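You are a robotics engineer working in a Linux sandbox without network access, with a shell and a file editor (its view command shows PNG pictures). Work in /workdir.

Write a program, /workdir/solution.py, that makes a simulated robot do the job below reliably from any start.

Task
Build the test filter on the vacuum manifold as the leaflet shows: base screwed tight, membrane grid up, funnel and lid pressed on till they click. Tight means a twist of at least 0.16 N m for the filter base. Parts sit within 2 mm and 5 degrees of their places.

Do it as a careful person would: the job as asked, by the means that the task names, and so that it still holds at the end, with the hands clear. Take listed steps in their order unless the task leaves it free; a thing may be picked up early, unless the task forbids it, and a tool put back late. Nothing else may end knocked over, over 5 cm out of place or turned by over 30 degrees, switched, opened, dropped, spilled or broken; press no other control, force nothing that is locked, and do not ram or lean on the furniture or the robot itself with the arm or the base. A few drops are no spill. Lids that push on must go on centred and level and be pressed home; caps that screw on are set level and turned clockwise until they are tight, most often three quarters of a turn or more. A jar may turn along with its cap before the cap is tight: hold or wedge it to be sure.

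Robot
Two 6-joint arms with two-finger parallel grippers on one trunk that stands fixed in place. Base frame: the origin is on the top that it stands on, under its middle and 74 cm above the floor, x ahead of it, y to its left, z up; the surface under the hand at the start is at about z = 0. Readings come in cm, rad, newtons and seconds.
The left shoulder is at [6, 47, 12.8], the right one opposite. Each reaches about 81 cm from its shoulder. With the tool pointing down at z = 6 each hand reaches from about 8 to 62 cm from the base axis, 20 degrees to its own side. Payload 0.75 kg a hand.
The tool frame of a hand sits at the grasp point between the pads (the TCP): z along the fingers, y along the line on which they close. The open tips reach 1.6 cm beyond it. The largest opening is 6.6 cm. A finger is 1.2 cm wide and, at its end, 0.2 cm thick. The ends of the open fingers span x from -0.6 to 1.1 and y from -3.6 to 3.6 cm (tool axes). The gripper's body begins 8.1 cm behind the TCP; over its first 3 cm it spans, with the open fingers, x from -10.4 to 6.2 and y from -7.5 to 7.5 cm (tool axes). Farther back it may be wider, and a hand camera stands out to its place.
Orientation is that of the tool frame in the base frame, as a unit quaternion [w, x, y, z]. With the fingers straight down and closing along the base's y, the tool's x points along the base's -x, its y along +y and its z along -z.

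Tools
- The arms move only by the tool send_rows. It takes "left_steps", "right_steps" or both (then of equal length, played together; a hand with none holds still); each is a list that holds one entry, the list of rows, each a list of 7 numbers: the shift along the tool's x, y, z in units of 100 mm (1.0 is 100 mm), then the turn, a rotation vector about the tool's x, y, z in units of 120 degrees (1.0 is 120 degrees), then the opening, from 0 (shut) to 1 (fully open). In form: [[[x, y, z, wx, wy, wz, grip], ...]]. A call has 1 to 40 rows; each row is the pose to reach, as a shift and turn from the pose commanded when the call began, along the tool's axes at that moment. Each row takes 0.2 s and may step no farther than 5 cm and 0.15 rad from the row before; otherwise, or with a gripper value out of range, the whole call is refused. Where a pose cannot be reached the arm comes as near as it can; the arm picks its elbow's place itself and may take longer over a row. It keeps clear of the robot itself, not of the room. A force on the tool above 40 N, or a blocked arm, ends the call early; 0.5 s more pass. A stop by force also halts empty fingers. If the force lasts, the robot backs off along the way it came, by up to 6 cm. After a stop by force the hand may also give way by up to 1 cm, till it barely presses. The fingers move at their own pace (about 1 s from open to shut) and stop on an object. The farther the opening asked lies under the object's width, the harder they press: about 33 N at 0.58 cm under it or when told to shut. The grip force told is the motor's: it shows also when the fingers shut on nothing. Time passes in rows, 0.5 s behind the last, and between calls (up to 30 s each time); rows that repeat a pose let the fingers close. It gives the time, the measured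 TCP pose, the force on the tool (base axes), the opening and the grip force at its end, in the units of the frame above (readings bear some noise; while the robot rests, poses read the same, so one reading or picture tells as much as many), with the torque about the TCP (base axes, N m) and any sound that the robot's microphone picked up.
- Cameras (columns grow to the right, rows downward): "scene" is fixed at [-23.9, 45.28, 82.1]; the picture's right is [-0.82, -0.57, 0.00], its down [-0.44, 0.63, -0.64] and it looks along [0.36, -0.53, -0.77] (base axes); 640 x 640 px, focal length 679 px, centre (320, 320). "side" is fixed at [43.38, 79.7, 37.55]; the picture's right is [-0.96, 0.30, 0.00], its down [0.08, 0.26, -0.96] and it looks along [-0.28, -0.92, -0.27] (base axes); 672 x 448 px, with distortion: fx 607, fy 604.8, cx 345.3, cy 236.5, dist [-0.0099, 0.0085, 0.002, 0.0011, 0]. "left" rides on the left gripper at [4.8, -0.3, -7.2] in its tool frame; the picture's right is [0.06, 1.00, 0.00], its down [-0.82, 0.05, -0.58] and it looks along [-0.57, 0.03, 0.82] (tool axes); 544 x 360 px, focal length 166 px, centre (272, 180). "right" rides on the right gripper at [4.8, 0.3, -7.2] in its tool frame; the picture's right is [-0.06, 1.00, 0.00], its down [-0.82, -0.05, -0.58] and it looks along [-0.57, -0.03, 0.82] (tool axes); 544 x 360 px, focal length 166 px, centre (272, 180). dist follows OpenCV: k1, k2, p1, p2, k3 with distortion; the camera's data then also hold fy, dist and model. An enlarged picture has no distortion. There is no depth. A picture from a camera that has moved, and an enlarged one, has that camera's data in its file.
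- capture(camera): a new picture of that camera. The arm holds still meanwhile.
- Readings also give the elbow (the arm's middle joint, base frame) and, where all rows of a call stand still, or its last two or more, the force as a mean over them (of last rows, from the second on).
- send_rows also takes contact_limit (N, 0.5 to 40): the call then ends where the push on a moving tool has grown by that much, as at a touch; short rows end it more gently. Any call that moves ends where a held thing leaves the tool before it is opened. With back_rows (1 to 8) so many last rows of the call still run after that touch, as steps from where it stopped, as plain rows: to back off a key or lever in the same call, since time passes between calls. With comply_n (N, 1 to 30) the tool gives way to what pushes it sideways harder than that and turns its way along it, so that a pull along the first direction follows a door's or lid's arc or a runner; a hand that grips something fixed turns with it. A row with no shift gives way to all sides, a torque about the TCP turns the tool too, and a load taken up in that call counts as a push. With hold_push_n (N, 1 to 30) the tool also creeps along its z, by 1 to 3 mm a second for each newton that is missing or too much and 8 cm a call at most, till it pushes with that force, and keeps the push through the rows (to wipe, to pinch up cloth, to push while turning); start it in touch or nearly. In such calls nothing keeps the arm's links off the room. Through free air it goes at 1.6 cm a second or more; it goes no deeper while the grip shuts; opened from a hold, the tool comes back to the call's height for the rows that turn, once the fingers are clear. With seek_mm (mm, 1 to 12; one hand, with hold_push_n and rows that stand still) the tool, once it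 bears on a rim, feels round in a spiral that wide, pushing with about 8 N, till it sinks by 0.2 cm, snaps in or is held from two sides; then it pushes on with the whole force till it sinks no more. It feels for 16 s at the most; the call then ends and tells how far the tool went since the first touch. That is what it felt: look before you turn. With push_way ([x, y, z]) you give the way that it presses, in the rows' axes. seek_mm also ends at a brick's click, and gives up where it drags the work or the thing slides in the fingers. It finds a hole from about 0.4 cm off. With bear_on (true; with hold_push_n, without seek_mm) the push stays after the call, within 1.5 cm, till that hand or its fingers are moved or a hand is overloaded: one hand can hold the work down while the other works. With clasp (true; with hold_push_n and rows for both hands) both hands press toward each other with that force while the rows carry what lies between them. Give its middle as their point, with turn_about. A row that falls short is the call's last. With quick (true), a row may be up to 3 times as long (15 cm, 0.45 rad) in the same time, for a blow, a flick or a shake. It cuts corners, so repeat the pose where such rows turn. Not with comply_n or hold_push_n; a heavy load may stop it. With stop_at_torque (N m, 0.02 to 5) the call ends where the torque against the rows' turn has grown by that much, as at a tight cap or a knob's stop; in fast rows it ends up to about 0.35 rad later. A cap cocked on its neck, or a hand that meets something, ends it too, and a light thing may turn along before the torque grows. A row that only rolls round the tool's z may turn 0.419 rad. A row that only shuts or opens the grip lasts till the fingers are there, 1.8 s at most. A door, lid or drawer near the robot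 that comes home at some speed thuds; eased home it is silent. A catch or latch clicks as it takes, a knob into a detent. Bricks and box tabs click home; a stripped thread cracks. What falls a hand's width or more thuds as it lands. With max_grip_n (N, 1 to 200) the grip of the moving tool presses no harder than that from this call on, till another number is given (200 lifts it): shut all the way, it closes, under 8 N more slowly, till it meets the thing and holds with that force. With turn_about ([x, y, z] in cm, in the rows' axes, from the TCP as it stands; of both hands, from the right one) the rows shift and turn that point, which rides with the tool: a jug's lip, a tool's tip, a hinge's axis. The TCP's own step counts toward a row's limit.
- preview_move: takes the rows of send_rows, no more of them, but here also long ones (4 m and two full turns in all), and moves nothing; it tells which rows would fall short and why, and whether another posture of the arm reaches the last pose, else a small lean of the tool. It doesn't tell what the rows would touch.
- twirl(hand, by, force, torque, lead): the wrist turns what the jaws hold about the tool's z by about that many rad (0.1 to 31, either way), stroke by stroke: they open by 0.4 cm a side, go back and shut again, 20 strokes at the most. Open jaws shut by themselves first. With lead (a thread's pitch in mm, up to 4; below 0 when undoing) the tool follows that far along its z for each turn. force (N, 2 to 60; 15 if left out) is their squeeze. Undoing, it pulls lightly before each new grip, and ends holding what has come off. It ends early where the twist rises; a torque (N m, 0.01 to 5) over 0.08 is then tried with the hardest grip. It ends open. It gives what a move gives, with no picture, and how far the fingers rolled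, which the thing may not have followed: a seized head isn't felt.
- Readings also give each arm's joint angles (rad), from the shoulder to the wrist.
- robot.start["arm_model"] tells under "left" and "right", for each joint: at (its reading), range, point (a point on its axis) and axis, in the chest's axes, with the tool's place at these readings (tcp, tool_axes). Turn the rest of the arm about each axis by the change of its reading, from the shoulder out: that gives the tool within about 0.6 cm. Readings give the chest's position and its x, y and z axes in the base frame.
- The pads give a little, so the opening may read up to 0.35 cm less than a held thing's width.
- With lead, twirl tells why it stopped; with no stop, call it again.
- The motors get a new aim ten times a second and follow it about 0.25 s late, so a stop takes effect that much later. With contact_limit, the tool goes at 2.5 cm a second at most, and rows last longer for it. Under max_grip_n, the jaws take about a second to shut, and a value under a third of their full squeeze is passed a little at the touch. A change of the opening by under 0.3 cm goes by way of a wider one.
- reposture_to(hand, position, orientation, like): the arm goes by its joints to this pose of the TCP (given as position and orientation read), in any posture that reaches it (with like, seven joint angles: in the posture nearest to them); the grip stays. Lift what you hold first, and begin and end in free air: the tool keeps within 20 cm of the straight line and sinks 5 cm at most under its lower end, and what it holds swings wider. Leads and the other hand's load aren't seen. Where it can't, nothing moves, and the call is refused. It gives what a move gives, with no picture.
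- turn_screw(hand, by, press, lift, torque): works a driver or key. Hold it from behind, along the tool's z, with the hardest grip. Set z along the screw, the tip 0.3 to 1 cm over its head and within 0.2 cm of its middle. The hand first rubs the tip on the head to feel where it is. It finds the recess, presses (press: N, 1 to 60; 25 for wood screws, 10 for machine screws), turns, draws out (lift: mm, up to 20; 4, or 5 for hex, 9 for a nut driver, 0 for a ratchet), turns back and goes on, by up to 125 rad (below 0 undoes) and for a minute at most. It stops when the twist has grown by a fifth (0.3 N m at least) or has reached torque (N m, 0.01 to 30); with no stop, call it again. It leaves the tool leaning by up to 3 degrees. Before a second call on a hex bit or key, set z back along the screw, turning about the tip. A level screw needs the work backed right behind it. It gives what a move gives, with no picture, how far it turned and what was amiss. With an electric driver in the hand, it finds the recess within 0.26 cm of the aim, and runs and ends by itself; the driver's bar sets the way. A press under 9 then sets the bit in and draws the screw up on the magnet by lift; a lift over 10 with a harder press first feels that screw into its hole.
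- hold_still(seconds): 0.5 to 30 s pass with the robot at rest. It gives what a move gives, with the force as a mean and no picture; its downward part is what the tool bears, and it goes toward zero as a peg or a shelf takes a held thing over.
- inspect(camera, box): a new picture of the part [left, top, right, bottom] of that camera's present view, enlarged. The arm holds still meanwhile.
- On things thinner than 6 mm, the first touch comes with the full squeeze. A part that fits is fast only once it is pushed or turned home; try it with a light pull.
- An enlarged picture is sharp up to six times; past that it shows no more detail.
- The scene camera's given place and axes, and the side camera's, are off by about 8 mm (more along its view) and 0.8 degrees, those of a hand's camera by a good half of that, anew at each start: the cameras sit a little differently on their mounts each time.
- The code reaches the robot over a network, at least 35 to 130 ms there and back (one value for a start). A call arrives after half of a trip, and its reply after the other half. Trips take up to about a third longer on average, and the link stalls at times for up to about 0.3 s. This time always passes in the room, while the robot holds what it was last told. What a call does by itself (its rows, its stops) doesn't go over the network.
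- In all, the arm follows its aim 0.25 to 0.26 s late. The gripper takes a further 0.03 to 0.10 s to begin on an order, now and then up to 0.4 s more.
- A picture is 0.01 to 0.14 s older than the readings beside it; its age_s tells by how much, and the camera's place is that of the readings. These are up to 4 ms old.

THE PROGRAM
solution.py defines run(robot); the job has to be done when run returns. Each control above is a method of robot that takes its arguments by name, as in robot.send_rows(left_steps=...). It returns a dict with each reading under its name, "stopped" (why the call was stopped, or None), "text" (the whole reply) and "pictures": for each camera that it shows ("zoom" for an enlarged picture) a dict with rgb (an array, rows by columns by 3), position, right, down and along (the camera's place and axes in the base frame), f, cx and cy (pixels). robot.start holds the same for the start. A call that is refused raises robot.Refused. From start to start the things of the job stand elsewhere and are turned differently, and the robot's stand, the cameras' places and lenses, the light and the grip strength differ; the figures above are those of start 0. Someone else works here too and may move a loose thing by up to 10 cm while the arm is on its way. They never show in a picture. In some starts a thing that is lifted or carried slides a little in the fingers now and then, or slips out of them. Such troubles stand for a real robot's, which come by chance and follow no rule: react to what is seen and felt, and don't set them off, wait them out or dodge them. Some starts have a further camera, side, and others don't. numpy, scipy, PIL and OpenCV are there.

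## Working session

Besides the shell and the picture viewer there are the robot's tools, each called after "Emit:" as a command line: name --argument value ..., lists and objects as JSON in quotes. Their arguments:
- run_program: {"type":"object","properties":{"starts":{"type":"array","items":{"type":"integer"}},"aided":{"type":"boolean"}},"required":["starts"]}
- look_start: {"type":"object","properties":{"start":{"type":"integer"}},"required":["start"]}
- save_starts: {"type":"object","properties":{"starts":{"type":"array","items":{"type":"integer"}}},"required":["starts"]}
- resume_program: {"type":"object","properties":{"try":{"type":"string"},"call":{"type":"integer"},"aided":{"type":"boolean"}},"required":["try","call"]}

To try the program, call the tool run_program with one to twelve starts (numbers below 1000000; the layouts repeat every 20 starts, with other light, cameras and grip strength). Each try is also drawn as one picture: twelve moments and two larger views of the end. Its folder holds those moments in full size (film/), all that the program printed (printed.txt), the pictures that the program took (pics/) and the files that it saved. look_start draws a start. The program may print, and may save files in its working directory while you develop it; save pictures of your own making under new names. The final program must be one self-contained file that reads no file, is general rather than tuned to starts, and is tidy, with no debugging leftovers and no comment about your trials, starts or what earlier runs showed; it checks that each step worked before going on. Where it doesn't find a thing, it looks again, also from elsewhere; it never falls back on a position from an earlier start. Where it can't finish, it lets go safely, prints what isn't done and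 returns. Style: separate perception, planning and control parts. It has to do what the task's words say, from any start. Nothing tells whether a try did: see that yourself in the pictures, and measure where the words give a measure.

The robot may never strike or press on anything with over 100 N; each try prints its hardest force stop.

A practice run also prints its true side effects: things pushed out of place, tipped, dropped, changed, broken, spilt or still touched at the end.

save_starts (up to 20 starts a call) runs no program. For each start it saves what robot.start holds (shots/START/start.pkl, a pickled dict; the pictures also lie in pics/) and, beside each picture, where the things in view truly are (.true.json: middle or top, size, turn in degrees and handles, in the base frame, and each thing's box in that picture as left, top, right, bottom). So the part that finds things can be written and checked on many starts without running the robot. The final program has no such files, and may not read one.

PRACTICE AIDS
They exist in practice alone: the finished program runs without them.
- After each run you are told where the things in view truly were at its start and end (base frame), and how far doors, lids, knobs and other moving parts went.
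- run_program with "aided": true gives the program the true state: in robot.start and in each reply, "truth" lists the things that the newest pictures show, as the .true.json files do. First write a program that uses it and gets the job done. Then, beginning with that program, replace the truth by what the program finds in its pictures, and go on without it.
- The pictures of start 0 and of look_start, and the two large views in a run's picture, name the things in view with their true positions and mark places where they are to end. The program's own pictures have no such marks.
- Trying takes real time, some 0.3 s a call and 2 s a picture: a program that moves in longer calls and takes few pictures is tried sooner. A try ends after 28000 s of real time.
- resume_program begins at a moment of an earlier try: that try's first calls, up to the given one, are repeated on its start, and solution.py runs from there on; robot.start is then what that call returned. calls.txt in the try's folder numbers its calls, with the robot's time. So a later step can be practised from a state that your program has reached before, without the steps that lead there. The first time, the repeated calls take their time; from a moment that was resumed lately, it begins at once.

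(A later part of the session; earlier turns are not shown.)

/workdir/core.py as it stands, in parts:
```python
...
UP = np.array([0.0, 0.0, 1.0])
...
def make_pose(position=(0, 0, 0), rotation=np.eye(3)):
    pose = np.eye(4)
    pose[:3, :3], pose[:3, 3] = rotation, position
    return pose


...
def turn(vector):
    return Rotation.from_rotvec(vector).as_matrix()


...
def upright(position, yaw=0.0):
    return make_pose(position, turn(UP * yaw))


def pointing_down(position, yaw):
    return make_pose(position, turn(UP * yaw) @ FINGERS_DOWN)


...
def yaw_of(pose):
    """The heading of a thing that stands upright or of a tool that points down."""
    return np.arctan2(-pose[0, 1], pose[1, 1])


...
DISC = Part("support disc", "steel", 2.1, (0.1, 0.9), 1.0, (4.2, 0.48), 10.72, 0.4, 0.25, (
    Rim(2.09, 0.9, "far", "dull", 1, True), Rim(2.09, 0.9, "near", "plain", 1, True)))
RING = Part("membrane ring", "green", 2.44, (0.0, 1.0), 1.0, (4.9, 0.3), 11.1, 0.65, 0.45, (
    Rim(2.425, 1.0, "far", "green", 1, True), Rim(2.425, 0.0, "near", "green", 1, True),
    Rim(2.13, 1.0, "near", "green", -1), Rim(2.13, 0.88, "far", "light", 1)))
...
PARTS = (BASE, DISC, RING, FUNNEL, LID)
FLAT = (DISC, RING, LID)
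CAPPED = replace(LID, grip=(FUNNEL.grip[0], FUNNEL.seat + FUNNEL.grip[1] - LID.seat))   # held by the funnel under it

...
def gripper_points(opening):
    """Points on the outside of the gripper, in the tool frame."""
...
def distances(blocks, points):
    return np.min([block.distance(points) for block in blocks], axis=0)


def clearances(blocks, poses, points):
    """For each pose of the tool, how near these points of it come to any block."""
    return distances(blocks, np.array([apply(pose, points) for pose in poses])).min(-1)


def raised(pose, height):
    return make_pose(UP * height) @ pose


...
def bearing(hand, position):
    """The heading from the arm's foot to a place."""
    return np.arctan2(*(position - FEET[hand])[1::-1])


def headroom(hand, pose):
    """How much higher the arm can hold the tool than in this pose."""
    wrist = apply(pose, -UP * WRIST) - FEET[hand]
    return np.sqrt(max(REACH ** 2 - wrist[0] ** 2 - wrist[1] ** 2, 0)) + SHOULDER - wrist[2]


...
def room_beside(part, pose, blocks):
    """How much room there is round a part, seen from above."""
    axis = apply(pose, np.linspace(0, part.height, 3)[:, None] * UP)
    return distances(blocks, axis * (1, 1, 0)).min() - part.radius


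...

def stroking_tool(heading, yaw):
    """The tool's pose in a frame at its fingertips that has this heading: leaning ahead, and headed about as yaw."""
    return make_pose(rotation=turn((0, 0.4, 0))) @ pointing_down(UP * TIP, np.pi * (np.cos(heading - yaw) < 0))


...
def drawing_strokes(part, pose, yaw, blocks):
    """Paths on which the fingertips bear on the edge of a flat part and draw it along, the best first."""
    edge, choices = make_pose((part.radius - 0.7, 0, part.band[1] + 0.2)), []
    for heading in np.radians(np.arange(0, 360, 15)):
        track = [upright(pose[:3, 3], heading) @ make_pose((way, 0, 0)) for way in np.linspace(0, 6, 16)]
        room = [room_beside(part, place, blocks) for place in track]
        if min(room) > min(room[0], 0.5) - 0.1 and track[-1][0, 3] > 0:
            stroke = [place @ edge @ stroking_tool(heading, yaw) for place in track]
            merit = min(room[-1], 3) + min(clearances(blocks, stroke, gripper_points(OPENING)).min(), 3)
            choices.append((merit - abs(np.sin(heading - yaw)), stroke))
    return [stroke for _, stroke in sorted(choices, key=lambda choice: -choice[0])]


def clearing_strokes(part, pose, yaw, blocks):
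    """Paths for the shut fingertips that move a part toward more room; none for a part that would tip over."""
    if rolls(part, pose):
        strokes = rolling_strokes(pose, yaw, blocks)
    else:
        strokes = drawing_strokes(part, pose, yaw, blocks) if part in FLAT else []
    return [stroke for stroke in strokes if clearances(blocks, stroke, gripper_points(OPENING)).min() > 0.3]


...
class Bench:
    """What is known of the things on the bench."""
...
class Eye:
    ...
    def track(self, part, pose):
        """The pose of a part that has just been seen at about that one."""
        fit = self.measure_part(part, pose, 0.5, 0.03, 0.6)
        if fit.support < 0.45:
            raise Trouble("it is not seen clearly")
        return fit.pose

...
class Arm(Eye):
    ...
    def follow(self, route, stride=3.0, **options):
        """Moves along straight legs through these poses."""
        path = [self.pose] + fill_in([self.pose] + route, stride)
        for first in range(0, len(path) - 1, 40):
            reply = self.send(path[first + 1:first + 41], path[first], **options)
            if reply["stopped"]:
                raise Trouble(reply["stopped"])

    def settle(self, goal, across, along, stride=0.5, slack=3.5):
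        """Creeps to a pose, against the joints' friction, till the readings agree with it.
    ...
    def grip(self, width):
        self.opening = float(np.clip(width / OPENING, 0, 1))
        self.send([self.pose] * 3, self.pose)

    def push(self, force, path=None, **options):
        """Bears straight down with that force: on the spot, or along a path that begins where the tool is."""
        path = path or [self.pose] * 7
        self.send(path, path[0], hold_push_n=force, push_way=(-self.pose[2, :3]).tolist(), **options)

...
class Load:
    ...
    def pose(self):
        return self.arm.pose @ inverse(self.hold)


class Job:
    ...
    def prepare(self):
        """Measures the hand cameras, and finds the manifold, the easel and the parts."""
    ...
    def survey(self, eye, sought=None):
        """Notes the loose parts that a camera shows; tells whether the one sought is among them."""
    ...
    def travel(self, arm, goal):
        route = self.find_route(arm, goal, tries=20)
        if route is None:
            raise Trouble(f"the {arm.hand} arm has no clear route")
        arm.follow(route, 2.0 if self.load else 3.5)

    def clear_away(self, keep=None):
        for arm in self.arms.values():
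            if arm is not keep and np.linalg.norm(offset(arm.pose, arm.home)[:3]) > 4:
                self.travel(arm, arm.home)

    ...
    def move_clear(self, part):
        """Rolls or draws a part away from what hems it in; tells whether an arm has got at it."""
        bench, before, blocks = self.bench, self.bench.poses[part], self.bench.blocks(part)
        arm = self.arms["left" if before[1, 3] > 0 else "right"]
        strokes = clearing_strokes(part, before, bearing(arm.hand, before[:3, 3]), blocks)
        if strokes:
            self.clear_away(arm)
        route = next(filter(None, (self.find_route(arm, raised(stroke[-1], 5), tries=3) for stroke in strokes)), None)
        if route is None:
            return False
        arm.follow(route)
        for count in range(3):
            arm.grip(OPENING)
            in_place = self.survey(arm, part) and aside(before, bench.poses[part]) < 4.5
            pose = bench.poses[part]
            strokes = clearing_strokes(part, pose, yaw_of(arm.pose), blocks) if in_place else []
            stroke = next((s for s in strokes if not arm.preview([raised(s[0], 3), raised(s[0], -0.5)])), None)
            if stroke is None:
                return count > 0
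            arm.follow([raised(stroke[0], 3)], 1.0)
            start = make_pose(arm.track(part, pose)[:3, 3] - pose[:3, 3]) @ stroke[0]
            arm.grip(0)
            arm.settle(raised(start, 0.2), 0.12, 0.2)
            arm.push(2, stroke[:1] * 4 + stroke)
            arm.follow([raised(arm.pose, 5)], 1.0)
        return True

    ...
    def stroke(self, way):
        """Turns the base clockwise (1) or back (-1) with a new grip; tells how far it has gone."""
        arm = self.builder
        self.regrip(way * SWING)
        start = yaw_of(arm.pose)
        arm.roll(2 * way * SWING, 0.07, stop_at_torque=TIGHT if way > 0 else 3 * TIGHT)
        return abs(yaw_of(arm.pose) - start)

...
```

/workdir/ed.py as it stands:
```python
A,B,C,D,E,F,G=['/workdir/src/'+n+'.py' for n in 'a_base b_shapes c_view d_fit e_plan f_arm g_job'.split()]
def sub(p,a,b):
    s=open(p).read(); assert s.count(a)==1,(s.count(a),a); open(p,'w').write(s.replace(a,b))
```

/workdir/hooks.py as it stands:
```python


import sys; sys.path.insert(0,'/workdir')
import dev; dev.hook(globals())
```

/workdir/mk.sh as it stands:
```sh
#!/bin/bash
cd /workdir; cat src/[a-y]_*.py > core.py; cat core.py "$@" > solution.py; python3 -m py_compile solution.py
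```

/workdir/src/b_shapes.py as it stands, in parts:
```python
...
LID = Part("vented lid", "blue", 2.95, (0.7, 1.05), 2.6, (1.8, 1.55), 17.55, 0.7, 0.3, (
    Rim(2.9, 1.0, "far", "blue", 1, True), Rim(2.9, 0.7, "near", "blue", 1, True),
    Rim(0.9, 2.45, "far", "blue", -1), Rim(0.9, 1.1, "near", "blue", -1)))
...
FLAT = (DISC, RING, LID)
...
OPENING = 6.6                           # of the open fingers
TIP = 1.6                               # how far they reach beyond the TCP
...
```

```bash
cd /workdir && cp final_v4.py solution.py; W=200 ./lg runs/059_start355 'STAGE|move_clear|seen (left|right)|Trace|Error' | grep -v heard | head -60
```

```text
[20] seen right False 5 {'base': [17.1, -20.1], 'disc': [17.1, 14.4], 'ring': [7.9, -7.3]}
[28] ===== filter base T[17.2, -22.2] z0.0 tilt0 yaw120.0
[43] seen right True 4 {'base': [16.0, -20.4], 'disc': [18.7, 13.0], 'ring': [7.8, -7.7], 'funnel': [-0.3, 30.4], 'lid': [7.9, 13.4]}
[230] CALL  {'stop_at_torque': 0.22} STOP stopped in row 30 (right hand): the torque grew by the amount asked; the commanded pose is now the measured one  [17.19, -4.25, 10.51] [-1.0, -1.9, -4.5] [0.0
[241] CALL  {'stop_at_torque': 0.22} STOP stopped in row 3 (right hand): the torque grew by the amount asked; the commanded pose is now the measured one  [17.19, -3.92, 10.31] [0.6, 4.7, 4.5] [-0.15, 
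[263] PLACED [ 0.04 -0.07  0.02] [-0.  -0.2] snaps 0 T[18.0, -5.0] z7.5 tilt0 yaw52.0
[278] seen left True 4 {'disc': [20.3, 12.3], 'ring': [7.8, -7.7], 'funnel': [-0.3, 30.4], 'lid': [9.6, 12.8]}
[298] put_down
[344] seen right True 3 {'ring': [7.8, -7.7], 'funnel': [-0.3, 30.4], 'lid': [7.9, 13.4], 'disc': [26.1, 3.6]}
[394] seen right True 3 {'ring': [7.8, -7.7], 'funnel': [-0.3, 30.4], 'lid': [7.9, 13.4], 'disc': [0.5, -12.4]}
[394] STAGE [ 0.82 -6.03  0.  ] true [  2.1 -13.7   0. ] seen [  0.45 -12.43   0.56] run 7.771548062381121
[435] STAGED [ 0.2 -6.1  0. ]
[445] move_clear
[476] seen left False 9 {'ring': [7.8, -7.7], 'funnel': [1.5, 30.4], 'lid': [9.8, 13.5]}
[487] seen right False 7 {'ring': [7.8, -7.7], 'funnel': [1.5, 30.4], 'lid': [9.8, 13.5]}
[500] seen left False 9 {'ring': [7.8, -7.7], 'funnel': [1.5, 30.3], 'lid': [9.8, 13.5]}
[510] seen right False 6 {'ring': [7.8, -7.7], 'funnel': [1.5, 30.3], 'lid': [9.8, 13.5]}
[522] seen left False 8 {'ring': [7.8, -7.7], 'funnel': [1.5, 30.3], 'lid': [9.8, 12.9]}
[532] seen right True 6 {'ring': [7.8, -7.7], 'funnel': [1.5, 30.3], 'lid': [9.8, 12.9], 'disc': [-2.4, -5.6]}
[542] seen right False 7 {'ring': [7.4, -7.5], 'funnel': [1.5, 30.3], 'lid': [9.8, 12.9], 'disc': [-2.4, -5.6]}
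[562] seen right False 9 {'ring': [7.3, -7.3], 'funnel': [1.5, 30.3], 'lid': [9.8, 12.9]}
[593] seen left False 8 {'ring': [7.8, -7.7], 'funnel': [1.4, 30.3], 'lid': [7.9, 13.4]}
[604] seen right False 7 {'ring': [7.8, -7.7], 'funnel': [1.4, 30.3], 'lid': [7.9, 13.4]}
[617] seen left False 9 {'ring': [7.8, -7.7], 'funnel': [1.5, 30.4], 'lid': [9.8, 13.5]}
[627] seen right False 6 {'ring': [7.8, -7.7], 'funnel': [1.5, 30.4], 'lid': [9.8, 13.5]}
[639] seen left False 8 {'ring': [7.8, -7.7], 'funnel': [1.5, 30.4], 'lid': [9.8, 12.9]}
[651] seen right False 8 {'ring': [7.8, -7.7], 'funnel': [1.5, 30.4], 'lid': [9.8, 12.9]}
[662] seen left False 7 {'ring': [7.8, -7.7], 'funnel': [1.5, 30.4], 'lid': [9.8, 12.9]}
[672] seen right False 6 {'ring': [7.8, -7.7], 'funnel': [1.5, 30.4], 'lid': [9.8, 12.9]}
[677] PLACED none snaps 0 T[0.2, -6.1] z0.0 tilt0 yaw96.0
[683] move_clear
[689] move_clear
[722] seen left False 9 {'ring': [7.8, -7.7], 'funnel': [1.5, 30.4], 'lid': [9.7, 13.5]}
[733] seen right False 7 {'ring': [7.8, -7.7], 'funnel': [1.5, 30.4], 'lid': [9.7, 13.5]}
[746] seen left False 9 {'ring': [7.8, -7.7], 'funnel': [1.5, 30.4], 'lid': [9.8, 13.4]}
[757] seen right False 7 {'ring': [7.8, -7.7], 'funnel': [1.5, 30.4], 'lid': [9.8, 13.4]}
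[769] seen left False 8 {'ring': [7.8, -7.7], 'funnel': [1.5, 30.4], 'lid': [9.9, 12.9]}
[779] seen right True 6 {'ring': [7.8, -7.7], 'funnel': [1.5, 30.4], 'lid': [9.9, 12.9], 'disc': [-2.3, -5.6]}
[790] seen right True 8 {'ring': [7.4, -7.5], 'funnel': [1.5, 30.4], 'lid': [9.9, 12.9], 'disc': [-1.5, -5.7]}
[804] move_clear
[837] seen left False 9 {'ring': [7.8, -7.7], 'funnel': [1.5, 30.4], 'lid': [9.7, 13.4]}
[848] seen right False 7 {'ring': [7.8, -7.7], 'funnel': [1.5, 30.4], 'lid': [9.7, 13.4]}
[861] seen left False 9 {'ring': [7.8, -7.7], 'funnel': [1.6, 30.3], 'lid': [10.0, 13.5]}
[870] seen right False 5 {'ring': [7.8, -7.7], 'funnel': [1.6, 30.3], 'lid': [10.0, 13.5]}
[882] seen left False 8 {'ring': [7.8, -7.7], 'funnel': [1.6, 30.3], 'lid': [9.8, 12.9]}
[892] seen right True 6 {'ring': [7.8, -7.7], 'funnel': [1.6, 30.3], 'lid': [9.8, 12.9], 'disc': [-2.4, -5.6]}
[901] seen right False 6 {'ring': [7.4, -7.6], 'funnel': [1.6, 30.3], 'lid': [9.8, 12.9], 'disc': [-2.4, -5.6]}
[920] seen right False 8 {'ring': [7.3, -7.4], 'funnel': [1.6, 30.3], 'lid': [9.8, 12.9]}
[951] seen left False 8 {'ring': [7.8, -7.7], 'funnel': [1.5, 30.4], 'lid': [7.9, 13.4]}
[962] seen right False 7 {'ring': [7.8, -7.7], 'funnel': [1.5, 30.4], 'lid': [7.9, 13.4]}
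[975] seen left False 9 {'ring': [7.8, -7.7], 'funnel': [1.6, 30.4], 'lid': [9.8, 13.5]}
[985] seen right False 6 {'ring': [7.8, -7.7], 'funnel': [1.6, 30.4], 'lid': [9.8, 13.5]}
[997] seen left False 8 {'ring': [7.8, -7.7], 'funnel': [1.6, 30.4], 'lid': [9.8, 12.9]}
[1009] seen right False 8 {'ring': [7.8, -7.7], 'funnel': [1.6, 30.4], 'lid': [9.8, 12.9]}
[1020] seen left False 7 {'ring': [7.8, -7.7], 'funnel': [1.6, 30.4], 'lid': [9.8, 12.9]}
[1031] seen right False 7 {'ring': [7.8, -7.7], 'funnel': [1.6, 30.4], 'lid': [9.8, 12.9]}
[1036] PLACED none snaps 0 T[0.2, -6.1] z0.0 tilt0 yaw96.0
[1042] move_clear
[1049] move_clear
[1080] seen left False 8 {'ring': [7.8, -7.7], 'funnel': [1.5, 30.4], 'lid': [7.9, 13.4]}
```

```bash
cd /workdir && awk '/STAGED/,0' runs/059_start355/log.txt | grep -avE '^\[[0-9]+\] +\.' | cut -c1-210 | awk 'NR<=26 || (/^\[(53[0-9]|54[0-9]|55[0-2]|68[0-9]|69[0-9]|78[0-9]|79[0-9]|80[0-9])\]/ && !/ring_|lid_|funnel_/)' | head -70
```

```text
[435] STAGED [ 0.2 -6.1  0. ]
[437]    f094_ring_identify sup 0.99 n 156 pos [ 7.8  -7.68 -0.09] d [ 0.05 -0.03 -0.09] tilt [ 0.5 -0.2] T[9.0, -8.5] z0.0 tilt0 yaw-27.0
[438]    f095_funnel_identify sup 0.62 n 134 pos [-0.3  30.41 -0.02] d [ 0.   -0.44 -0.02] tilt [0.4 0.2] T[0.4, 29.7] z0.0 tilt0 yaw-39.0
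[439]    f096_lid_identify sup 0.96 n 133 pos [ 7.91 13.44  0.05] d [-0.19  0.09  0.05] tilt [-0.1  0.2] T[8.9, 12.8] z0.0 tilt0 yaw-94.0
[440]    f097_disc_identify sup 0.74 n 55 pos [-0.93 -5.17 -0.1 ] d [ 0.07 -0.32 -0.1 ] tilt [0.  0.6] T[0.2, -6.1] z0.0 tilt0 yaw96.0
[441]    f098_ring_identify sup 0.15 n 24 pos [-0.99 -5.22 -0.01] d [ 0.01 -0.37 -0.01] tilt [0.2 0.3] T[9.0, -8.5] z0.0 tilt0 yaw-27.0
[441] seen scene True 6 {'ring': [7.8, -7.7], 'funnel': [-0.3, 30.4], 'lid': [7.9, 13.4], 'disc': [-0.9, -5.2]}
[442] over right [-0.93 -5.17 -0.1 ] None 0 calls
[443] over left [-0.93 -5.17 -0.1 ] None 0 calls
[444] over right [-0.93 -5.17 -0.1 ] None 0 calls
[445] over left [-0.93 -5.17 -0.1 ] None 0 calls
[445] move_clear
[445] recover
[447]    f099_ring_identify sup 0.99 n 155 pos [ 7.8  -7.68 -0.09] d [ 0.05 -0.03 -0.09] tilt [ 0.4 -0.2] T[9.0, -8.5] z0.0 tilt0 yaw-27.0
[448]    f100_funnel_identify sup 0.61 n 132 pos [-0.3  30.41 -0.02] d [ 0.   -0.44 -0.02] tilt [0.5 0.2] T[0.4, 29.7] z0.0 tilt0 yaw-39.0
[449]    f101_lid_identify sup 0.96 n 133 pos [ 7.91 13.43  0.05] d [-0.19  0.08  0.05] tilt [-0.1  0.2] T[8.9, 12.8] z0.0 tilt0 yaw-94.0
[450]    f102_disc_identify sup 0.22 n 16 pos [ 20.13 -10.19  -1.6 ] d [ 0.48  0.26 -1.6 ] tilt [0.2 0.4] T[0.2, -6.1] z0.0 tilt0 yaw96.0
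[451]    f103_disc_identify sup 0.16 n 12 pos [ 13.75 -10.7   -0.  ] d [ 0.05 -0.25 -0.  ] tilt [0. 0.] T[0.2, -6.1] z0.0 tilt0 yaw96.0
[452]    f104_disc_identify sup 0.15 n 11 pos [13.87  1.96 -0.  ] d [ 0.17 -0.19 -0.  ] tilt [ 0. -0.] T[0.2, -6.1] z0.0 tilt0 yaw96.0
[453]    f105_disc_identify sup 0.22 n 16 pos [30.72 24.82  0.  ] d [-0.48 -0.43  0.  ] tilt [-0.2  0.3] T[0.2, -6.1] z0.0 tilt0 yaw96.0
[454]    f106_disc_identify sup 0.16 n 12 pos [13.93 -6.93 -0.49] d [ 0.23 -1.38 -0.49] tilt [ 0.2 -0. ] T[0.2, -6.1] z0.0 tilt0 yaw96.0
[455]    f107_disc_identify sup 0.19 n 14 pos [19.52 -5.14 -0.01] d [-0.13  0.76 -0.01] tilt [ 0.1 -0. ] T[0.2, -6.1] z0.0 tilt0 yaw96.0
[455] seen scene False 10 {'ring': [7.8, -7.7], 'funnel': [-0.3, 30.4], 'lid': [7.9, 13.4]}
[457]    f108_ring_identify sup 0.99 n 155 pos [ 7.81 -7.69 -0.09] d [ 0.06 -0.04 -0.09] tilt [ 0.4 -0.2] T[9.0, -8.5] z0.0 tilt0 yaw-27.0
[458]    f109_funnel_identify sup 0.59 n 127 pos [-0.29 30.42 -0.03] d [ 0.01 -0.43 -0.03] tilt [0.4 0.2] T[0.4, 29.7] z0.0 tilt0 yaw-39.0
[459]    f110_lid_identify sup 0.96 n 133 pos [ 7.91 13.44  0.05] d [-0.19  0.09  0.05] tilt [-0.1  0.2] T[8.9, 12.8] z0.0 tilt0 yaw-94.0
[530]    f153_disc_identify sup 0.24 n 18 pos [12.53 -9.68 -0.5 ] d [-0.12  0.07 -0.5 ] tilt [-0. -0.] T[0.2, -6.1] z0.0 tilt0 yaw96.0
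[531]    f154_disc_identify sup 0.70 n 52 pos [-2.4  -5.59  0.99] d [ 1.4  -0.39  0.99] tilt [2.2 1.4] T[0.2, -6.1] z0.0 tilt0 yaw96.0
[532] seen right True 6 {'ring': [7.8, -7.7], 'funnel': [1.5, 30.3], 'lid': [9.8, 12.9], 'disc': [-2.4, -5.6]}
[535] over right [-2.4  -5.59  0.99] yaw 56 lean 32 2 calls
[538]    f157_disc_identify sup 0.07 n 5 pos [-4.24 -2.19 -0.  ] d [-0.09 -0.14 -0.  ] tilt [0. 0.] T[0.2, -6.1] z0.0 tilt0 yaw96.0
[539]    f158_disc_identify sup 0.23 n 9 pos [-4.92  3.1   1.58] d [0.28 0.95 1.58] tilt [ 0.4 -0.1] T[0.2, -6.1] z0.0 tilt0 yaw96.0
[540]    f159_disc_identify sup 1.00 n 74 pos [ 7.29 -7.58 -0.05] d [-0.11  0.07 -0.05] tilt [-0.8  1.6] T[0.2, -6.1] z0.0 tilt0 yaw96.0
[542]    f161_disc_identify sup 0.45 n 26 pos [-1.72 -5.82  0.38] d [0.33 1.13 0.38] tilt [0.7 1.7] T[0.2, -6.1] z0.0 tilt0 yaw96.0
[542] seen right False 7 {'ring': [7.4, -7.5], 'funnel': [1.5, 30.3], 'lid': [9.8, 12.9], 'disc': [-2.4, -5.6]}
[542] recover
[552]    settle 9 err mm [ 0.6  0.5 -3.3] deg 0.4
[682]    f244_disc_identify sup 0.74 n 55 pos [-0.8  -4.82 -0.94] d [ 0.2   0.03 -0.94] tilt [0.2 0.2] T[0.2, -6.1] z0.0 tilt0 yaw96.0
[683] seen scene True 6 {'ring': [7.8, -7.7], 'funnel': [-0.3, 30.4], 'lid': [7.9, 13.4], 'disc': [-0.8, -4.8]}
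[683] move_clear
[684] over right [-0.8  -4.82 -0.94] None 0 calls
[687] over left [-0.8  -4.82 -0.94] None 2 calls
[688] over right [-0.8  -4.82 -0.94] None 0 calls
[689] over left [-0.8  -4.82 -0.94] None 0 calls
[689] move_clear
[689] recover
[694]    f249_disc_identify sup 0.23 n 17 pos [ 19.87 -10.41  -1.  ] d [ 0.22  0.04 -1.  ] tilt [-0.   0.2] T[0.2, -6.1] z0.0 tilt0 yaw96.0
[695]    f250_disc_identify sup 0.15 n 11 pos [ 13.76 -10.7   -0.  ] d [ 0.06 -0.25 -0.  ] tilt [ 0. -0.] T[0.2, -6.1] z0.0 tilt0 yaw96.0
[696]    f251_disc_identify sup 0.16 n 12 pos [13.87  1.95 -0.  ] d [ 0.17 -0.2  -0.  ] tilt [ 0. -0.] T[0.2, -6.1] z0.0 tilt0 yaw96.0
[697]    f252_disc_identify sup 0.23 n 17 pos [30.72 24.81  0.  ] d [-0.48 -0.44  0.  ] tilt [-0.1  0.3] T[0.2, -6.1] z0.0 tilt0 yaw96.0
[698]    f253_disc_identify sup 1.00 n 74 pos [ 7.76 -7.74  0.06] d [ 0.01 -0.09  0.06] tilt [-0.4  0.6] T[0.2, -6.1] z0.0 tilt0 yaw96.0
[782] over right [-2.32 -5.58  1.  ] yaw 56 lean 32 2 calls
[785]    f307_disc_identify sup 0.08 n 6 pos [-4.22 -2.19 -0.  ] d [-0.07 -0.14 -0.  ] tilt [0. 0.] T[0.2, -6.1] z0.0 tilt0 yaw96.0
[786]    f308_disc_identify sup 1.00 n 74 pos [ 7.29 -7.58 -0.04] d [-0.11  0.07 -0.04] tilt [-0.8  1.5] T[0.2, -6.1] z0.0 tilt0 yaw96.0
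[788]    f310_disc_identify sup 0.17 n 8 pos [-4.95  3.48  1.01] d [0.25 1.33 1.01] tilt [0.4 0.2] T[0.2, -6.1] z0.0 tilt0 yaw96.0
[789]    f311_disc_identify sup 0.74 n 55 pos [-1.47 -5.66 -0.11] d [ 0.58  0.94 -0.11] tilt [-0.3  0.4] T[0.2, -6.1] z0.0 tilt0 yaw96.0
[790] seen right True 8 {'ring': [7.4, -7.5], 'funnel': [1.5, 30.4], 'lid': [9.9, 12.9], 'disc': [-1.5, -5.7]}
[792] preview short: row 12, 13 (row 12: the arm would meet the robot's body; short by 3.9 cm and 0.0 rad; another posture of the arm reaches the last pose)
[793] preview short: row 14, 15 (row 14: the arm would meet the robot's body; short by 4.1 cm and 0.0 rad; another posture of the arm reaches the last pose)
[794] preview short: row 11, 12 (row 11: the arm would meet the robot's body; short by 3.9 cm and 0.0 rad; another posture of the arm reaches the last pose)
[795] preview short: row 14, 15 (row 14: the arm would meet the robot's body; short by 4.1 cm and 0.0 rad; another posture of the arm reaches the last pose)
[796] preview short: row 11, 12 (row 11: the arm would meet the robot's body; short by 3.9 cm and 0.0 rad; another posture of the arm reaches the last pose)
[797] preview short: row 14, 15 (row 14: the arm would meet the robot's body; short by 4.1 cm and 0.0 rad; another posture of the arm reaches the last pose)
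[798] preview short: row 11, 12 (row 11: the arm would meet the robot's body; short by 3.9 cm and 0.0 rad; another posture of the arm reaches the last pose)
[799] preview short: row 13, 14 (row 13: the arm would meet the robot's body; short by 4.1 cm and 0.0 rad; another posture of the arm reaches the last pose)
[799] over right [-1.47 -5.66 -0.11] None 8 calls
[802] over left [-1.47 -5.66 -0.11] None 2 calls
[803] over right [-1.47 -5.66 -0.11] None 0 calls
[804] over left [-1.47 -5.66 -0.11] None 0 calls
[804] move_clear
```

```bash
cd /workdir && awk '/STAGED/,0' runs/059_start347/log.txt | grep -aE 'STAGE|move_clear|preview|over |!!!|seen .* True|hold_push|grasp' | cut -c1-200 | head -50
```

```text
[672] STAGED [2.8 5.  0. ]
[676] seen scene True 4 {'funnel': [29.6, -20.3], 'lid': [31.5, -7.7], 'ring': [4.0, 6.0]}
[676] move_clear
[681] seen left True 2 {'funnel': [29.6, -20.3], 'lid': [31.5, -7.7], 'ring': [2.9, 4.8]}
[695] CALL  {'hold_push_n': 2}   [0.89, 12.41, 2.0] [2.1, -13.5, 3.1] [-0.2, 0.03, -0.02] 0.0
[699] over left [2.88 4.85 0.3 ] None 0 calls
[702] over right [2.88 4.85 0.3 ] None 2 calls
[703] over left [2.88 4.85 0.3 ] None 0 calls
[704] over right [2.88 4.85 0.3 ] None 0 calls
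[704] move_clear
[709] seen left True 2 {'funnel': [29.6, -20.3], 'lid': [31.5, -7.7], 'ring': [2.6, 5.8]}
[723] CALL  {'hold_push_n': 2}   [0.65, 13.42, 1.98] [0.9, -12.8, 4.8] [0.12, -0.15, 0.12] 0.01
[727] over left [2.58 5.76 0.23] None 0 calls
[730] over right [2.58 5.76 0.23] None 2 calls
[731] over left [2.58 5.76 0.23] None 0 calls
[732] over right [2.58 5.76 0.23] None 0 calls
[736] seen scene True 4 {'funnel': [29.6, -20.3], 'lid': [31.5, -7.7], 'ring': [3.1, 7.8]}
[738] preview hort: row 10, 11 (row 10: the arm would meet the robot's body; short by 1.4 cm and 0.0 rad; no clear posture reaches the last pose from here; it does with the tool turned by [-0.244, 0.0
[739] preview hort: row 9, 10 (row 9: the arm would meet the robot's body; short by 1.9 cm and 0.0 rad; no clear posture reaches the last pose from here; it does with the tool turned by [-0.489, 0.175
[740] preview hort: row 11 (row 11: the arm would meet the robot's body; short by 0.9 cm and 0.0 rad; no clear posture reaches the last pose from here; it does with the tool turned by [-0.105, 0.227, 
[741] preview hort: row 12, 13 (row 12: the arm would meet the robot's body; short by 2.6 cm and 0.0 rad; no clear posture reaches the last pose from here; it does with the tool turned by [-0.227, 0.4
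[743] over left [3.08 7.77 1.06] yaw -79 lean 20 6 calls
[745] seen left True 2 {'funnel': [29.6, -20.3], 'lid': [31.5, -7.7], 'ring': [2.2, 6.9]}
[746] grasp
[792] over left [30. 10.  0.] yaw -57 lean 19 2 calls
[821] over left [30.1   9.78  0.14] yaw -57 lean 0 2 calls
[823] seen left True 2 {'funnel': [29.3, -20.9], 'lid': [31.5, -7.8], 'ring': [29.9, 9.6]}
[824] grasp
[844] over left [30. 13.  0.] yaw -55 lean 0 2 calls
[876] over left [30.11 12.77  0.07] yaw -55 lean 0 2 calls
[878] seen left True 2 {'funnel': [29.3, -20.9], 'lid': [31.5, -7.7], 'ring': [29.9, 12.7]}
[879] grasp
[899] over left [ 2.   11.51  0.  ] yaw -66 lean 0 2 calls
[927] seen left True 2 {'funnel': [29.3, -20.9], 'lid': [31.5, -7.7], 'ring': [1.9, 11.4]}
[927] STAGE [3.69 5.23 0.  ] true [ 1.9 11.5  0. ] seen [ 1.88 11.41  0.25] run 6.515102402030348
[955] STAGED [3.5 5.  0. ]
[959] seen scene True 4 {'funnel': [29.3, -20.9], 'lid': [31.5, -7.7], 'ring': [3.7, 5.4]}
[960] over left [3.67 5.38 0.01] None 0 calls
[961] over right [3.67 5.38 0.01] None 0 calls
[962] over left [3.67 5.38 0.01] None 0 calls
[963] over right [3.67 5.38 0.01] None 0 calls
[963] move_clear
[1020] seen right True 4 {'funnel': [27.1, -21.4], 'lid': [28.7, -8.6], 'ring': [1.0, 4.8]}
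[1023] over left [1.04 4.83 0.13] None 2 calls
[1024] over right [1.04 4.83 0.13] None 0 calls
[1025] over left [1.04 4.83 0.13] None 0 calls
[1026] over right [1.04 4.83 0.13] None 0 calls
[1026] move_clear
[1089] seen scene True 4 {'funnel': [29.3, -20.9], 'lid': [31.5, -7.7], 'ring': [4.0, 5.6]}
[1090] over left [3.98 5.58 0.52] None 0 calls
```

```bash
cd /workdir && grep -aE '^\[(68[0-9]|69[0-9]|70[5-9]|71[0-9]|72[0-7])\]' runs/059_start347/log.txt | cut -c1-170; ls runs/059_start347/*.jpg | grep -E 'f1(3|4|5)[0-9]' | xargs -n1 basename | tr '\n' ' '
```

```text
[681]    f150_ring_identify sup 0.67 n 105 pos [2.88 4.85 0.3 ] d [-0.32  0.25  0.3 ] tilt [-0.6  0.5] T[2.8, 5.0] z0.0 tilt0 yaw50.0
[681] seen left True 2 {'funnel': [29.6, -20.3], 'lid': [31.5, -7.7], 'ring': [2.9, 4.8]}
[683]       . l 8 [2.21, 7.68, 5.61] [0.3, 8.9, 1.6] [0.23, -0.15, 0.09] 6.55
[684]    f151_ring_track sup 0.66 n 103 pos [2.83 4.78 0.26] d [-0.05 -0.07 -0.05] tilt [-0.6  0.5] T[2.8, 5.0] z0.0 tilt0 yaw50.0
[685]       . l 3 [2.26, 7.47, 5.67] [0.2, 4.2, 1.7] [0.22, -0.09, 0.03] 0.0
[686]       . l 1 [2.22, 7.25, 5.64] [1.9, 8.9, 0.6] [-0.05, -0.05, 0.0] 0.0
[687]       . l 1 [2.17, 7.14, 5.04] [1.3, 9.2, 2.6] [0.27, -0.06, 0.08] 0.0
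[688]       . l 1 [2.1, 6.73, 4.95] [0.1, 0.0, 3.8] [0.28, 0.0, 0.11] 0.0
[689]       . l 1 [2.23, 6.78, 4.83] [-0.4, -3.3, 1.9] [0.04, 0.05, 0.0] 0.0
[690]       . l 1 [2.31, 7.1, 4.58] [-0.9, -3.9, 1.8] [0.2, 0.0, 0.09] 0.0
[691]       . l 1 [2.18, 7.07, 4.47] [0.5, -3.0, 3.9] [0.27, -0.07, 0.04] 0.0
[692]       . l 1 [2.17, 7.0, 4.13] [-0.5, -2.0, 5.5] [0.27, -0.04, 0.1] 0.0
[693]       . l 1 [2.18, 7.05, 3.6] [0.5, -1.9, 5.2] [0.25, -0.06, 0.14] 0.0
[694]       . l 1 [2.2, 7.11, 3.18] [0.2, -1.7, 4.0] [0.27, -0.06, 0.11] 0.0
[694]    settle 9 err mm [-0.2  0.5  0.5] deg 0.3
[695] CALL  {'hold_push_n': 2}   [0.89, 12.41, 2.0] [2.1, -13.5, 3.1] [-0.2, 0.03, -0.02] 0.0
[696]       . l 6 [0.92, 13.41, 5.77] [0.3, -1.2, -7.2] [-0.24, 0.09, -0.09] 0.0
[697]       . l 3 [0.93, 13.41, 5.78] [-0.6, -2.9, 0.7] [0.22, -0.06, 0.08] 6.56
[698] seen left False 1 {'funnel': [29.6, -20.3], 'lid': [31.5, -7.7], 'ring': [2.9, 4.8]}
[699]       . l 3 [0.92, 13.41, 5.77] [0.5, -0.9, 0.1] [0.17, -0.05, 0.07] 6.56
[699] over left [2.88 4.85 0.3 ] None 0 calls
[706]       . l 18 [0.83, 12.89, 8.75] [0.6, -1.3, 4.0] [0.25, -0.04, 0.11] 6.56
[707]       . l 3 [0.84, 12.88, 8.63] [-0.5, -1.5, 4.1] [0.24, -0.09, 0.12] 6.56
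[709]    f152_ring_identify sup 0.75 n 117 pos [2.58 5.76 0.23] d [-0.27  0.11  0.23] tilt [-0.6  0.3] T[2.5, 5.9] z0.0 tilt0 yaw50.0
[709] seen left True 2 {'funnel': [29.6, -20.3], 'lid': [31.5, -7.7], 'ring': [2.6, 5.8]}
[711]       . l 6 [2.25, 8.68, 5.4] [0.6, 8.1, 1.8] [0.25, -0.12, 0.04] 6.56
[712]    f153_ring_track sup 0.72 n 113 pos [2.53 5.77 0.26] d [-0.05  0.01  0.03] tilt [-0.6  0.5] T[2.5, 5.9] z0.0 tilt0 yaw50.0
[713]       . l 3 [2.3, 8.53, 5.42] [1.2, 8.9, 0.3] [-0.2, 0.12, -0.05] 0.01
[714]       . l 1 [2.17, 8.35, 5.36] [2.1, 7.5, 0.3] [0.21, -0.16, 0.03] 0.01
[715]       . l 1 [1.89, 8.06, 5.33] [2.0, 7.9, 2.0] [0.26, 0.0, 0.06] 0.01
[716]       . l 1 [1.78, 7.74, 4.98] [0.5, 4.3, 3.1] [0.28, -0.07, 0.12] 0.01
[717]       . l 1 [1.78, 7.72, 4.98] [-0.5, -0.4, 3.1] [0.29, -0.05, 0.07] 0.01
[718]       . l 1 [1.89, 7.88, 4.8] [-0.6, -5.1, 0.7] [-0.03, 0.08, 0.01] 0.01
[719]       . l 1 [1.94, 8.08, 4.53] [-0.6, -1.7, 3.0] [0.22, -0.18, 0.05] 0.01
[720]       . l 1 [1.96, 8.03, 4.14] [0.2, -1.3, 5.5] [0.29, -0.1, 0.08] 0.01
[721]       . l 1 [1.93, 7.98, 3.71] [0.3, -1.5, 4.6] [0.23, -0.02, 0.12] 0.01
[722]       . l 1 [1.94, 8.07, 3.27] [-0.1, -1.3, 5.1] [0.25, -0.09, 0.12] 0.01
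[722]    settle 9 err mm [0.2 0.2 1.4] deg 0.2
[723] CALL  {'hold_push_n': 2}   [0.65, 13.42, 1.98] [0.9, -12.8, 4.8] [0.12, -0.15, 0.12] 0.01
[724]       . l 6 [0.57, 14.49, 5.66] [-0.6, -0.7, -8.5] [-0.24, 0.04, -0.12] 0.01
[725]       . l 3 [0.6, 14.52, 5.68] [0.3, -1.4, 0.9] [0.16, -0.06, 0.05] 6.54
[726] seen left False 1 {'funnel': [29.6, -20.3], 'lid': [31.5, -7.7], 'ring': [2.6, 5.8]}
[727]       . l 3 [0.59, 14.52, 5.68] [0.3, -1.7, 1.1] [0.15, -0.05, 0.05] 6.54
[727] over left [2.58 5.76 0.23] None 0 calls
f130_manifold_measure_seat.jpg f131_disc_measure_hold.jpg f132_manifold_measure_seat.jpg f133_manifold_measure_seat.jpg f134_manifold_measure_seat.jpg f135_manifold_measure_seat.jpg f136_disc_find_on_stack.jpg f137_ring_identify.jpg f138_funnel_identify.jpg f139_lid_identify.jpg f140_ring_identify.jpg f141_funnel_identify.jpg f142_ring_track.jpg f143_ring_track.jpg f144_ring_track.jpg f145_ring_measure_hold.jpg f146_ring_identify.jpg f147_funnel_identify.jpg f148_lid_identify.jpg f149_ring_identify.jpg f150_ring_identify.jpg f151_ring_track.jpg f152_ring_identify.jpg f153_ring_track.jpg f154_funnel_identify.jpg f155_lid_identify.jpg f156_ring_identify.jpg f157_ring_identify.jpg f158_ring_track.jpg f159_ring_track.jpg 
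```

```bash
cd /workdir && cat > exp17.py <<'EOF'

import sys; sys.path.insert(0,"/workdir")
import dev
def _run(robot):
    job = Job(robot); job.prepare(); b=job.bench
    for part in FLAT:
        arm=job.arms['left' if b.poses[part][1,3]>0 else 'right']; job.clear_away(arm); key=part.name.split()[-1]
        for inset,ln,force in((0.7,.4,2),(1.1,.4,2),(1.5,.4,2),(1.1,.65,2),(1.5,.65,2),(1.1,.4,5)):
            if part is LID and inset>1.2: continue
            blocks=b.blocks(part); pose=b.poses[part]; yaw=bearing(arm.hand,pose[:3,3]); best=None
            def make(pose,h):
                tool=make_pose(rotation=turn((0,ln,0)))@pointing_down(UP*TIP,np.pi*(np.cos(h-yaw)<0))
                return [upright(pose[:3,3],h)@make_pose((w+part.radius-inset,0,part.band[1]+0.3))@tool for w in np.linspace(0,5,14)]
            for h in np.radians(np.arange(0,360,15)):
                s=make(pose,h); end=upright(pose[:3,3],h)@make_pose((5,0,0))
                m=min(room_beside(part,end,blocks),3)+min(clearances(blocks,s,gripper_points(OPENING)).min(),3)-0.2*np.linalg.norm(end[:2,3]-(20,20*np.sign(pose[1,3])))
                if headroom(arm.hand,s[-1])>6 and (best is None or m>best[0]): best=(m,h)
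            h=best[1]
            try:
                arm.grip(OPENING); job.travel(arm,raised(make(pose,h)[0],5)); job.survey(arm,part); pose=b.poses[part]
                arm.follow([raised(make(pose,h)[0],3)],1.0); pose=arm.track(part,pose); s=make(pose,h); t0=np.array(dev.TRUTH[key]['centre'][:2])
                arm.grip(0); arm.settle(raised(s[0],.2),.12,.2); z0=arm.pose[2,3]; arm.push(force,s[:1]*4+s); z1=arm.pose[2,3]
                arm.follow([raised(arm.pose,6)],1.0); arm.grip(OPENING); job.survey(arm,part); t1=np.array(dev.TRUTH[key]['centre'][:2])
                print(key,inset,ln,force,'flip',int(np.cos(h-yaw)<0),'moved %.1f dz %.1f'%(np.linalg.norm(t1-t0),z1-z0),'tilt',dev.TRUTH[key]['tilt'])
            except Trouble as t: print(key,t)
def run(robot):
    try: _run(robot)
    except Exception as e: print('CRASH',repr(e)); import traceback; traceback.print_exc(file=dev.OUT)
EOF
./mk.sh exp17.py hooks.py
```

```text
(no output)
```

Emit:
run_program --starts '[340,347]' --aided true

```text
start 340: the program ran to its end; ended at 416 s after 388 calls; force stops 0; side effects: none; picture: runs/060_start340/film.png
truly, at the start (base frame, cm): support disc middle [31.2, 22.0, 0.5], turned 89.0 degrees; membrane ring middle [16.1, -36.8, 0.5], turned -167.0 degrees; filter base middle [28.6, -19.3, 1.8], turned 140.0 degrees; filter funnel middle [28.5, 1.0, 3.8], turned 145.0 degrees; vented lid middle [10.1, 32.0, 1.3], turned 159.0 degrees; leaflet middle [51.2, -4.2, 13.3], turned -89.0 degrees
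truly, at the end (base frame, cm): support disc middle [19.9, 20.0, 0.5], turned 89.0 degrees; membrane ring middle [16.0, -26.7, 0.5], turned -169.0 degrees; filter base middle [28.6, -19.3, 1.8], turned 140.0 degrees; filter funnel middle [28.5, 1.0, 3.8], turned 145.0 degrees; vented lid middle [10.6, 26.2, 1.3], turned 164.0 degrees
disc 0.7 0.4 2 flip 1 moved 0.4 dz -1.1 tilt 0
disc 1.1 0.4 2 flip 1 moved 1.3 dz -1.1 tilt 0
disc 1.5 0.4 2 flip 1 moved 4.8 dz -0.2 tilt 0
disc 1.1 0.65 2 flip 1 moved 4.7 dz -0.0 tilt 0
disc 1.5 0.65 2 flip 1 moved 5.0 dz 0.0 tilt 0
disc 1.1 0.4 5 flip 0 moved 4.6 dz -0.1 tilt 0
ring 0.7 0.4 2 flip 0 moved 0.0 dz -1.0 tilt 0
ring 1.1 0.4 2 flip 0 moved 0.0 dz -1.0 tilt 0
ring 1.5 0.4 2 flip 0 moved 4.1 dz -0.5 tilt 0
ring 1.1 0.65 2 flip 0 moved 4.5 dz -0.5 tilt 0
ring 1.5 0.65 2 flip 0 moved 4.0 dz -0.6 tilt 0
ring 1.1 0.4 5 flip 0 moved 4.4 dz -0.4 tilt 0
lid it is not seen clearly
lid 1.1 0.4 2 flip 0 moved 0.6 dz -1.2 tilt 0
lid 1.1 0.65 2 flip 1 moved 0.1 dz -1.0 tilt 0
lid 1.1 0.4 5 flip 1 moved 0.3 dz -1.3 tilt 0

start 347: the program ran to its end; ended at 428 s after 400 calls; force stops 0; side effects: none; picture: runs/060_start347/film.png
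truly, at the start (base frame, cm): support disc middle [15.5, -33.2, 0.5], turned 70.0 degrees; membrane ring middle [30.1, 22.3, 0.5], turned 76.0 degrees; filter base middle [20.6, 4.8, 1.8], turned 36.0 degrees; filter funnel middle [28.2, -21.6, 3.8], turned -65.0 degrees; vented lid middle [30.2, -8.8, 1.3], turned 12.0 degrees
truly, at the end (base frame, cm): support disc middle [13.7, -21.4, 0.5], turned 69.0 degrees; membrane ring middle [21.8, 19.5, 0.5], turned 73.0 degrees; filter base middle [20.6, 4.8, 1.8], turned 36.0 degrees; filter funnel middle [28.2, -21.6, 3.8], turned -65.0 degrees; vented lid middle [32.6, -10.4, 1.3], turned 4.0 degrees; leaflet middle [-17.4, -7.4, 13.3], turned 90.0 degrees
disc 0.7 0.4 2 flip 0 moved 0.3 dz -0.7 tilt 0
disc 1.1 0.4 2 flip 0 moved 4.4 dz -0.0 tilt 0
disc 1.5 0.4 2 flip 0 moved 4.4 dz -0.1 tilt 0
disc 1.1 0.65 2 flip 1 moved 4.0 dz -0.1 tilt 0
disc 1.5 0.65 2 flip 0 moved 4.5 dz 0.0 tilt 0
disc 1.1 0.4 5 flip 0 moved 4.4 dz -0.2 tilt 0
ring 0.7 0.4 2 flip 1 moved 0.4 dz -1.2 tilt 0
ring 1.1 0.4 2 flip 1 moved 5.0 dz -0.3 tilt 0
ring 1.5 0.4 2 flip 1 moved 4.7 dz -0.5 tilt 0
ring 1.1 0.65 2 flip 0 moved 4.5 dz -0.3 tilt 0
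ring 1.5 0.65 2 flip 1 moved 4.9 dz -0.3 tilt 0
ring 1.1 0.4 5 flip 0 moved 4.4 dz -0.6 tilt 0
lid 0.7 0.4 2 flip 1 moved 0.4 dz -1.0 tilt 0
lid 1.1 0.4 2 flip 1 moved 0.6 dz -1.1 tilt 0
lid 1.1 0.65 2 flip 0 moved 3.6 dz -0.6 tilt 0
lid 1.1 0.4 5 flip 1 moved 0.5 dz -1.2 tilt 0
```

```bash
cd /workdir && cp final_v4.py solution.py
```

```text
(no output)
```

```bash
cd /workdir && python3 - <<'EOF'
from ed import *
sub(B,'FLAT = (DISC, RING, LID)\n','')
sub(E,'''def stroking_tool(heading, yaw):
    """The tool's pose in a frame at its fingertips that has this heading: leaning ahead, and headed about as yaw."""
    return make_pose(rotation=turn((0, 0.4, 0))) @''','''def stroking_tool(heading, yaw, slant):
    """The tool's pose in a frame at its fingertips that has this heading: slanted ahead, and headed about as yaw."""
    return make_pose(rotation=turn((0, slant, 0))) @''')
sub(E,"stroking_tool(heading, yaw)\n    return [[","stroking_tool(heading, yaw, 0.4)\n    return [[")
sub(E,'''    """Paths on which the fingertips bear on the edge of a flat part and draw it along, the best first."""
    edge, choices = make_pose((part.radius - 0.7, 0, part.band[1] + 0.2)), []
''','''    """Paths on which the fingertips bear on a flat part and draw it along, the best first."""
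    touch, choices = make_pose((part.radius - 1.5, 0, part.height + 0.3)), []
''')
sub(E,"[place @ edge @ stroking_tool(heading, yaw) for","[place @ touch @ stroking_tool(heading, yaw, 0.65) for")
sub(E,"if part in FLAT else []","if part in (DISC, RING) else []")
sub(G,'''            pose = bench.poses[part]
            strokes = clearing_strokes(part, pose, yaw_of(arm.pose), blocks) if in_place else []
''','''            strokes = clearing_strokes(part, bench.poses[part], yaw_of(arm.pose), blocks) if in_place else []
''')
sub(G,'''            arm.follow([raised(stroke[0], 3)], 1.0)
            start = make_pose(arm.track(part, pose)[:3, 3] - pose[:3, 3]) @ stroke[0]
            arm.grip(0)
            arm.settle(raised(start, 0.2), 0.12, 0.2)
''','''            arm.grip(0)
            arm.follow([raised(stroke[0], 3)], 1.0)
            arm.settle(raised(stroke[0], 0.2), 0.15, 0.2)
''')
EOF
cat src/[a-y]_*.py > core.py; cat > t_draw.py <<'EOF'
import core, numpy as np
from core import *
from multiprocessing import Pool
gp=core.gripper_points
def cell(a):
    op,site,x,y=a; part=RING
    core.gripper_points=lambda o:gp(op)
    b=Bench(); b.site=upright((*site,0),np.pi/2); b.loose=list(PARTS[2:]); blocks=b.blocks(part); pose=upright((x,y,0))
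    if np.hypot(x,y)<4: return '#'
    if np.hypot(x,y)>8: return ' '
    if distances(blocks[7:],np.array([[x,y,0.]]))[0]<part.radius-0.2: return 'M'
    hand='left' if y>0 else 'right'
    s=[s for s in clearing_strokes(part,pose,bearing(hand,pose[:3,3]),blocks) if headroom(hand,s[0])>3]
    return str(int(min(clearances(blocks,s[0],gp(op)).min(),9))) if s else 'X'
if __name__=='__main__':
  xs=np.arange(8,-4.1,-1.0); ys=np.arange(8,-8.1,-1.0)
  with Pool(2) as P:
    maps=[np.array(P.map(cell,[(op,site,x,y) for x in xs for y in ys])).reshape(len(xs),-1) for site in((18,-5),(12,-5)) for op in(6.6,0)]
    for i,x in enumerate(xs): print('%3d'%x,*[''.join(m[i]) for m in maps],sep='  |')
EOF
time python3 t_draw.py
```

```text
  8  |        X          |        0          |        M          |        M        
  7  |     100XXX0       |     3220012       |     MMMMMMM       |     MMMMMMM     
  6  |   3210XXXX001     |   32211011223     |   MMMMMMMMMMM     |   MMMMMMMMMMM   
  5  |  332100XXXX112    |  3221100011223    |  21MMMMMMMMMMM    |  32MMMMMMMMMMM  
  4  |  22110XXXX0012    |  32100XXXX0123    |  210XXXXXXXXXX    |  32100XXXX0112  
  3  | 32211#####01123   | 3210X#####X0123   | 3210X#####XX011   | 3210X#####X0123 
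  2  | 3321#######1233   | 3210#######0123   | 3221#######X111   | 3210#######0123 
  1  | 3211#######1123   | 321X#######X123   | 3211#######0122   | 321X#######X123 
  0  |32211#######01223  |3321X#######X0123  |32211#######01111  |3321X#######X0111
 -1  | 210X#######X012   | 210X#######X012   | 210X#######X012   | 210X#######X012 
 -2  | 10XX#######XX01   | 221X#######X122   | 10XX#######XX01   | 221X#######X111 
 -3  | 1XXXX#####XXXX1   | 3210X#####X0123   | 1XXXX#####XXXX1   | 3210X#####X0111 
 -4  |  XXXXXXXXXXXXX    |  1XXXXXXXXXXX1    |  XXXXXXXXXXXXX    |  1XXXXXXXXXXX1  
real	0m22.333s
user	0m42.434s
sys	0m0.085s
```

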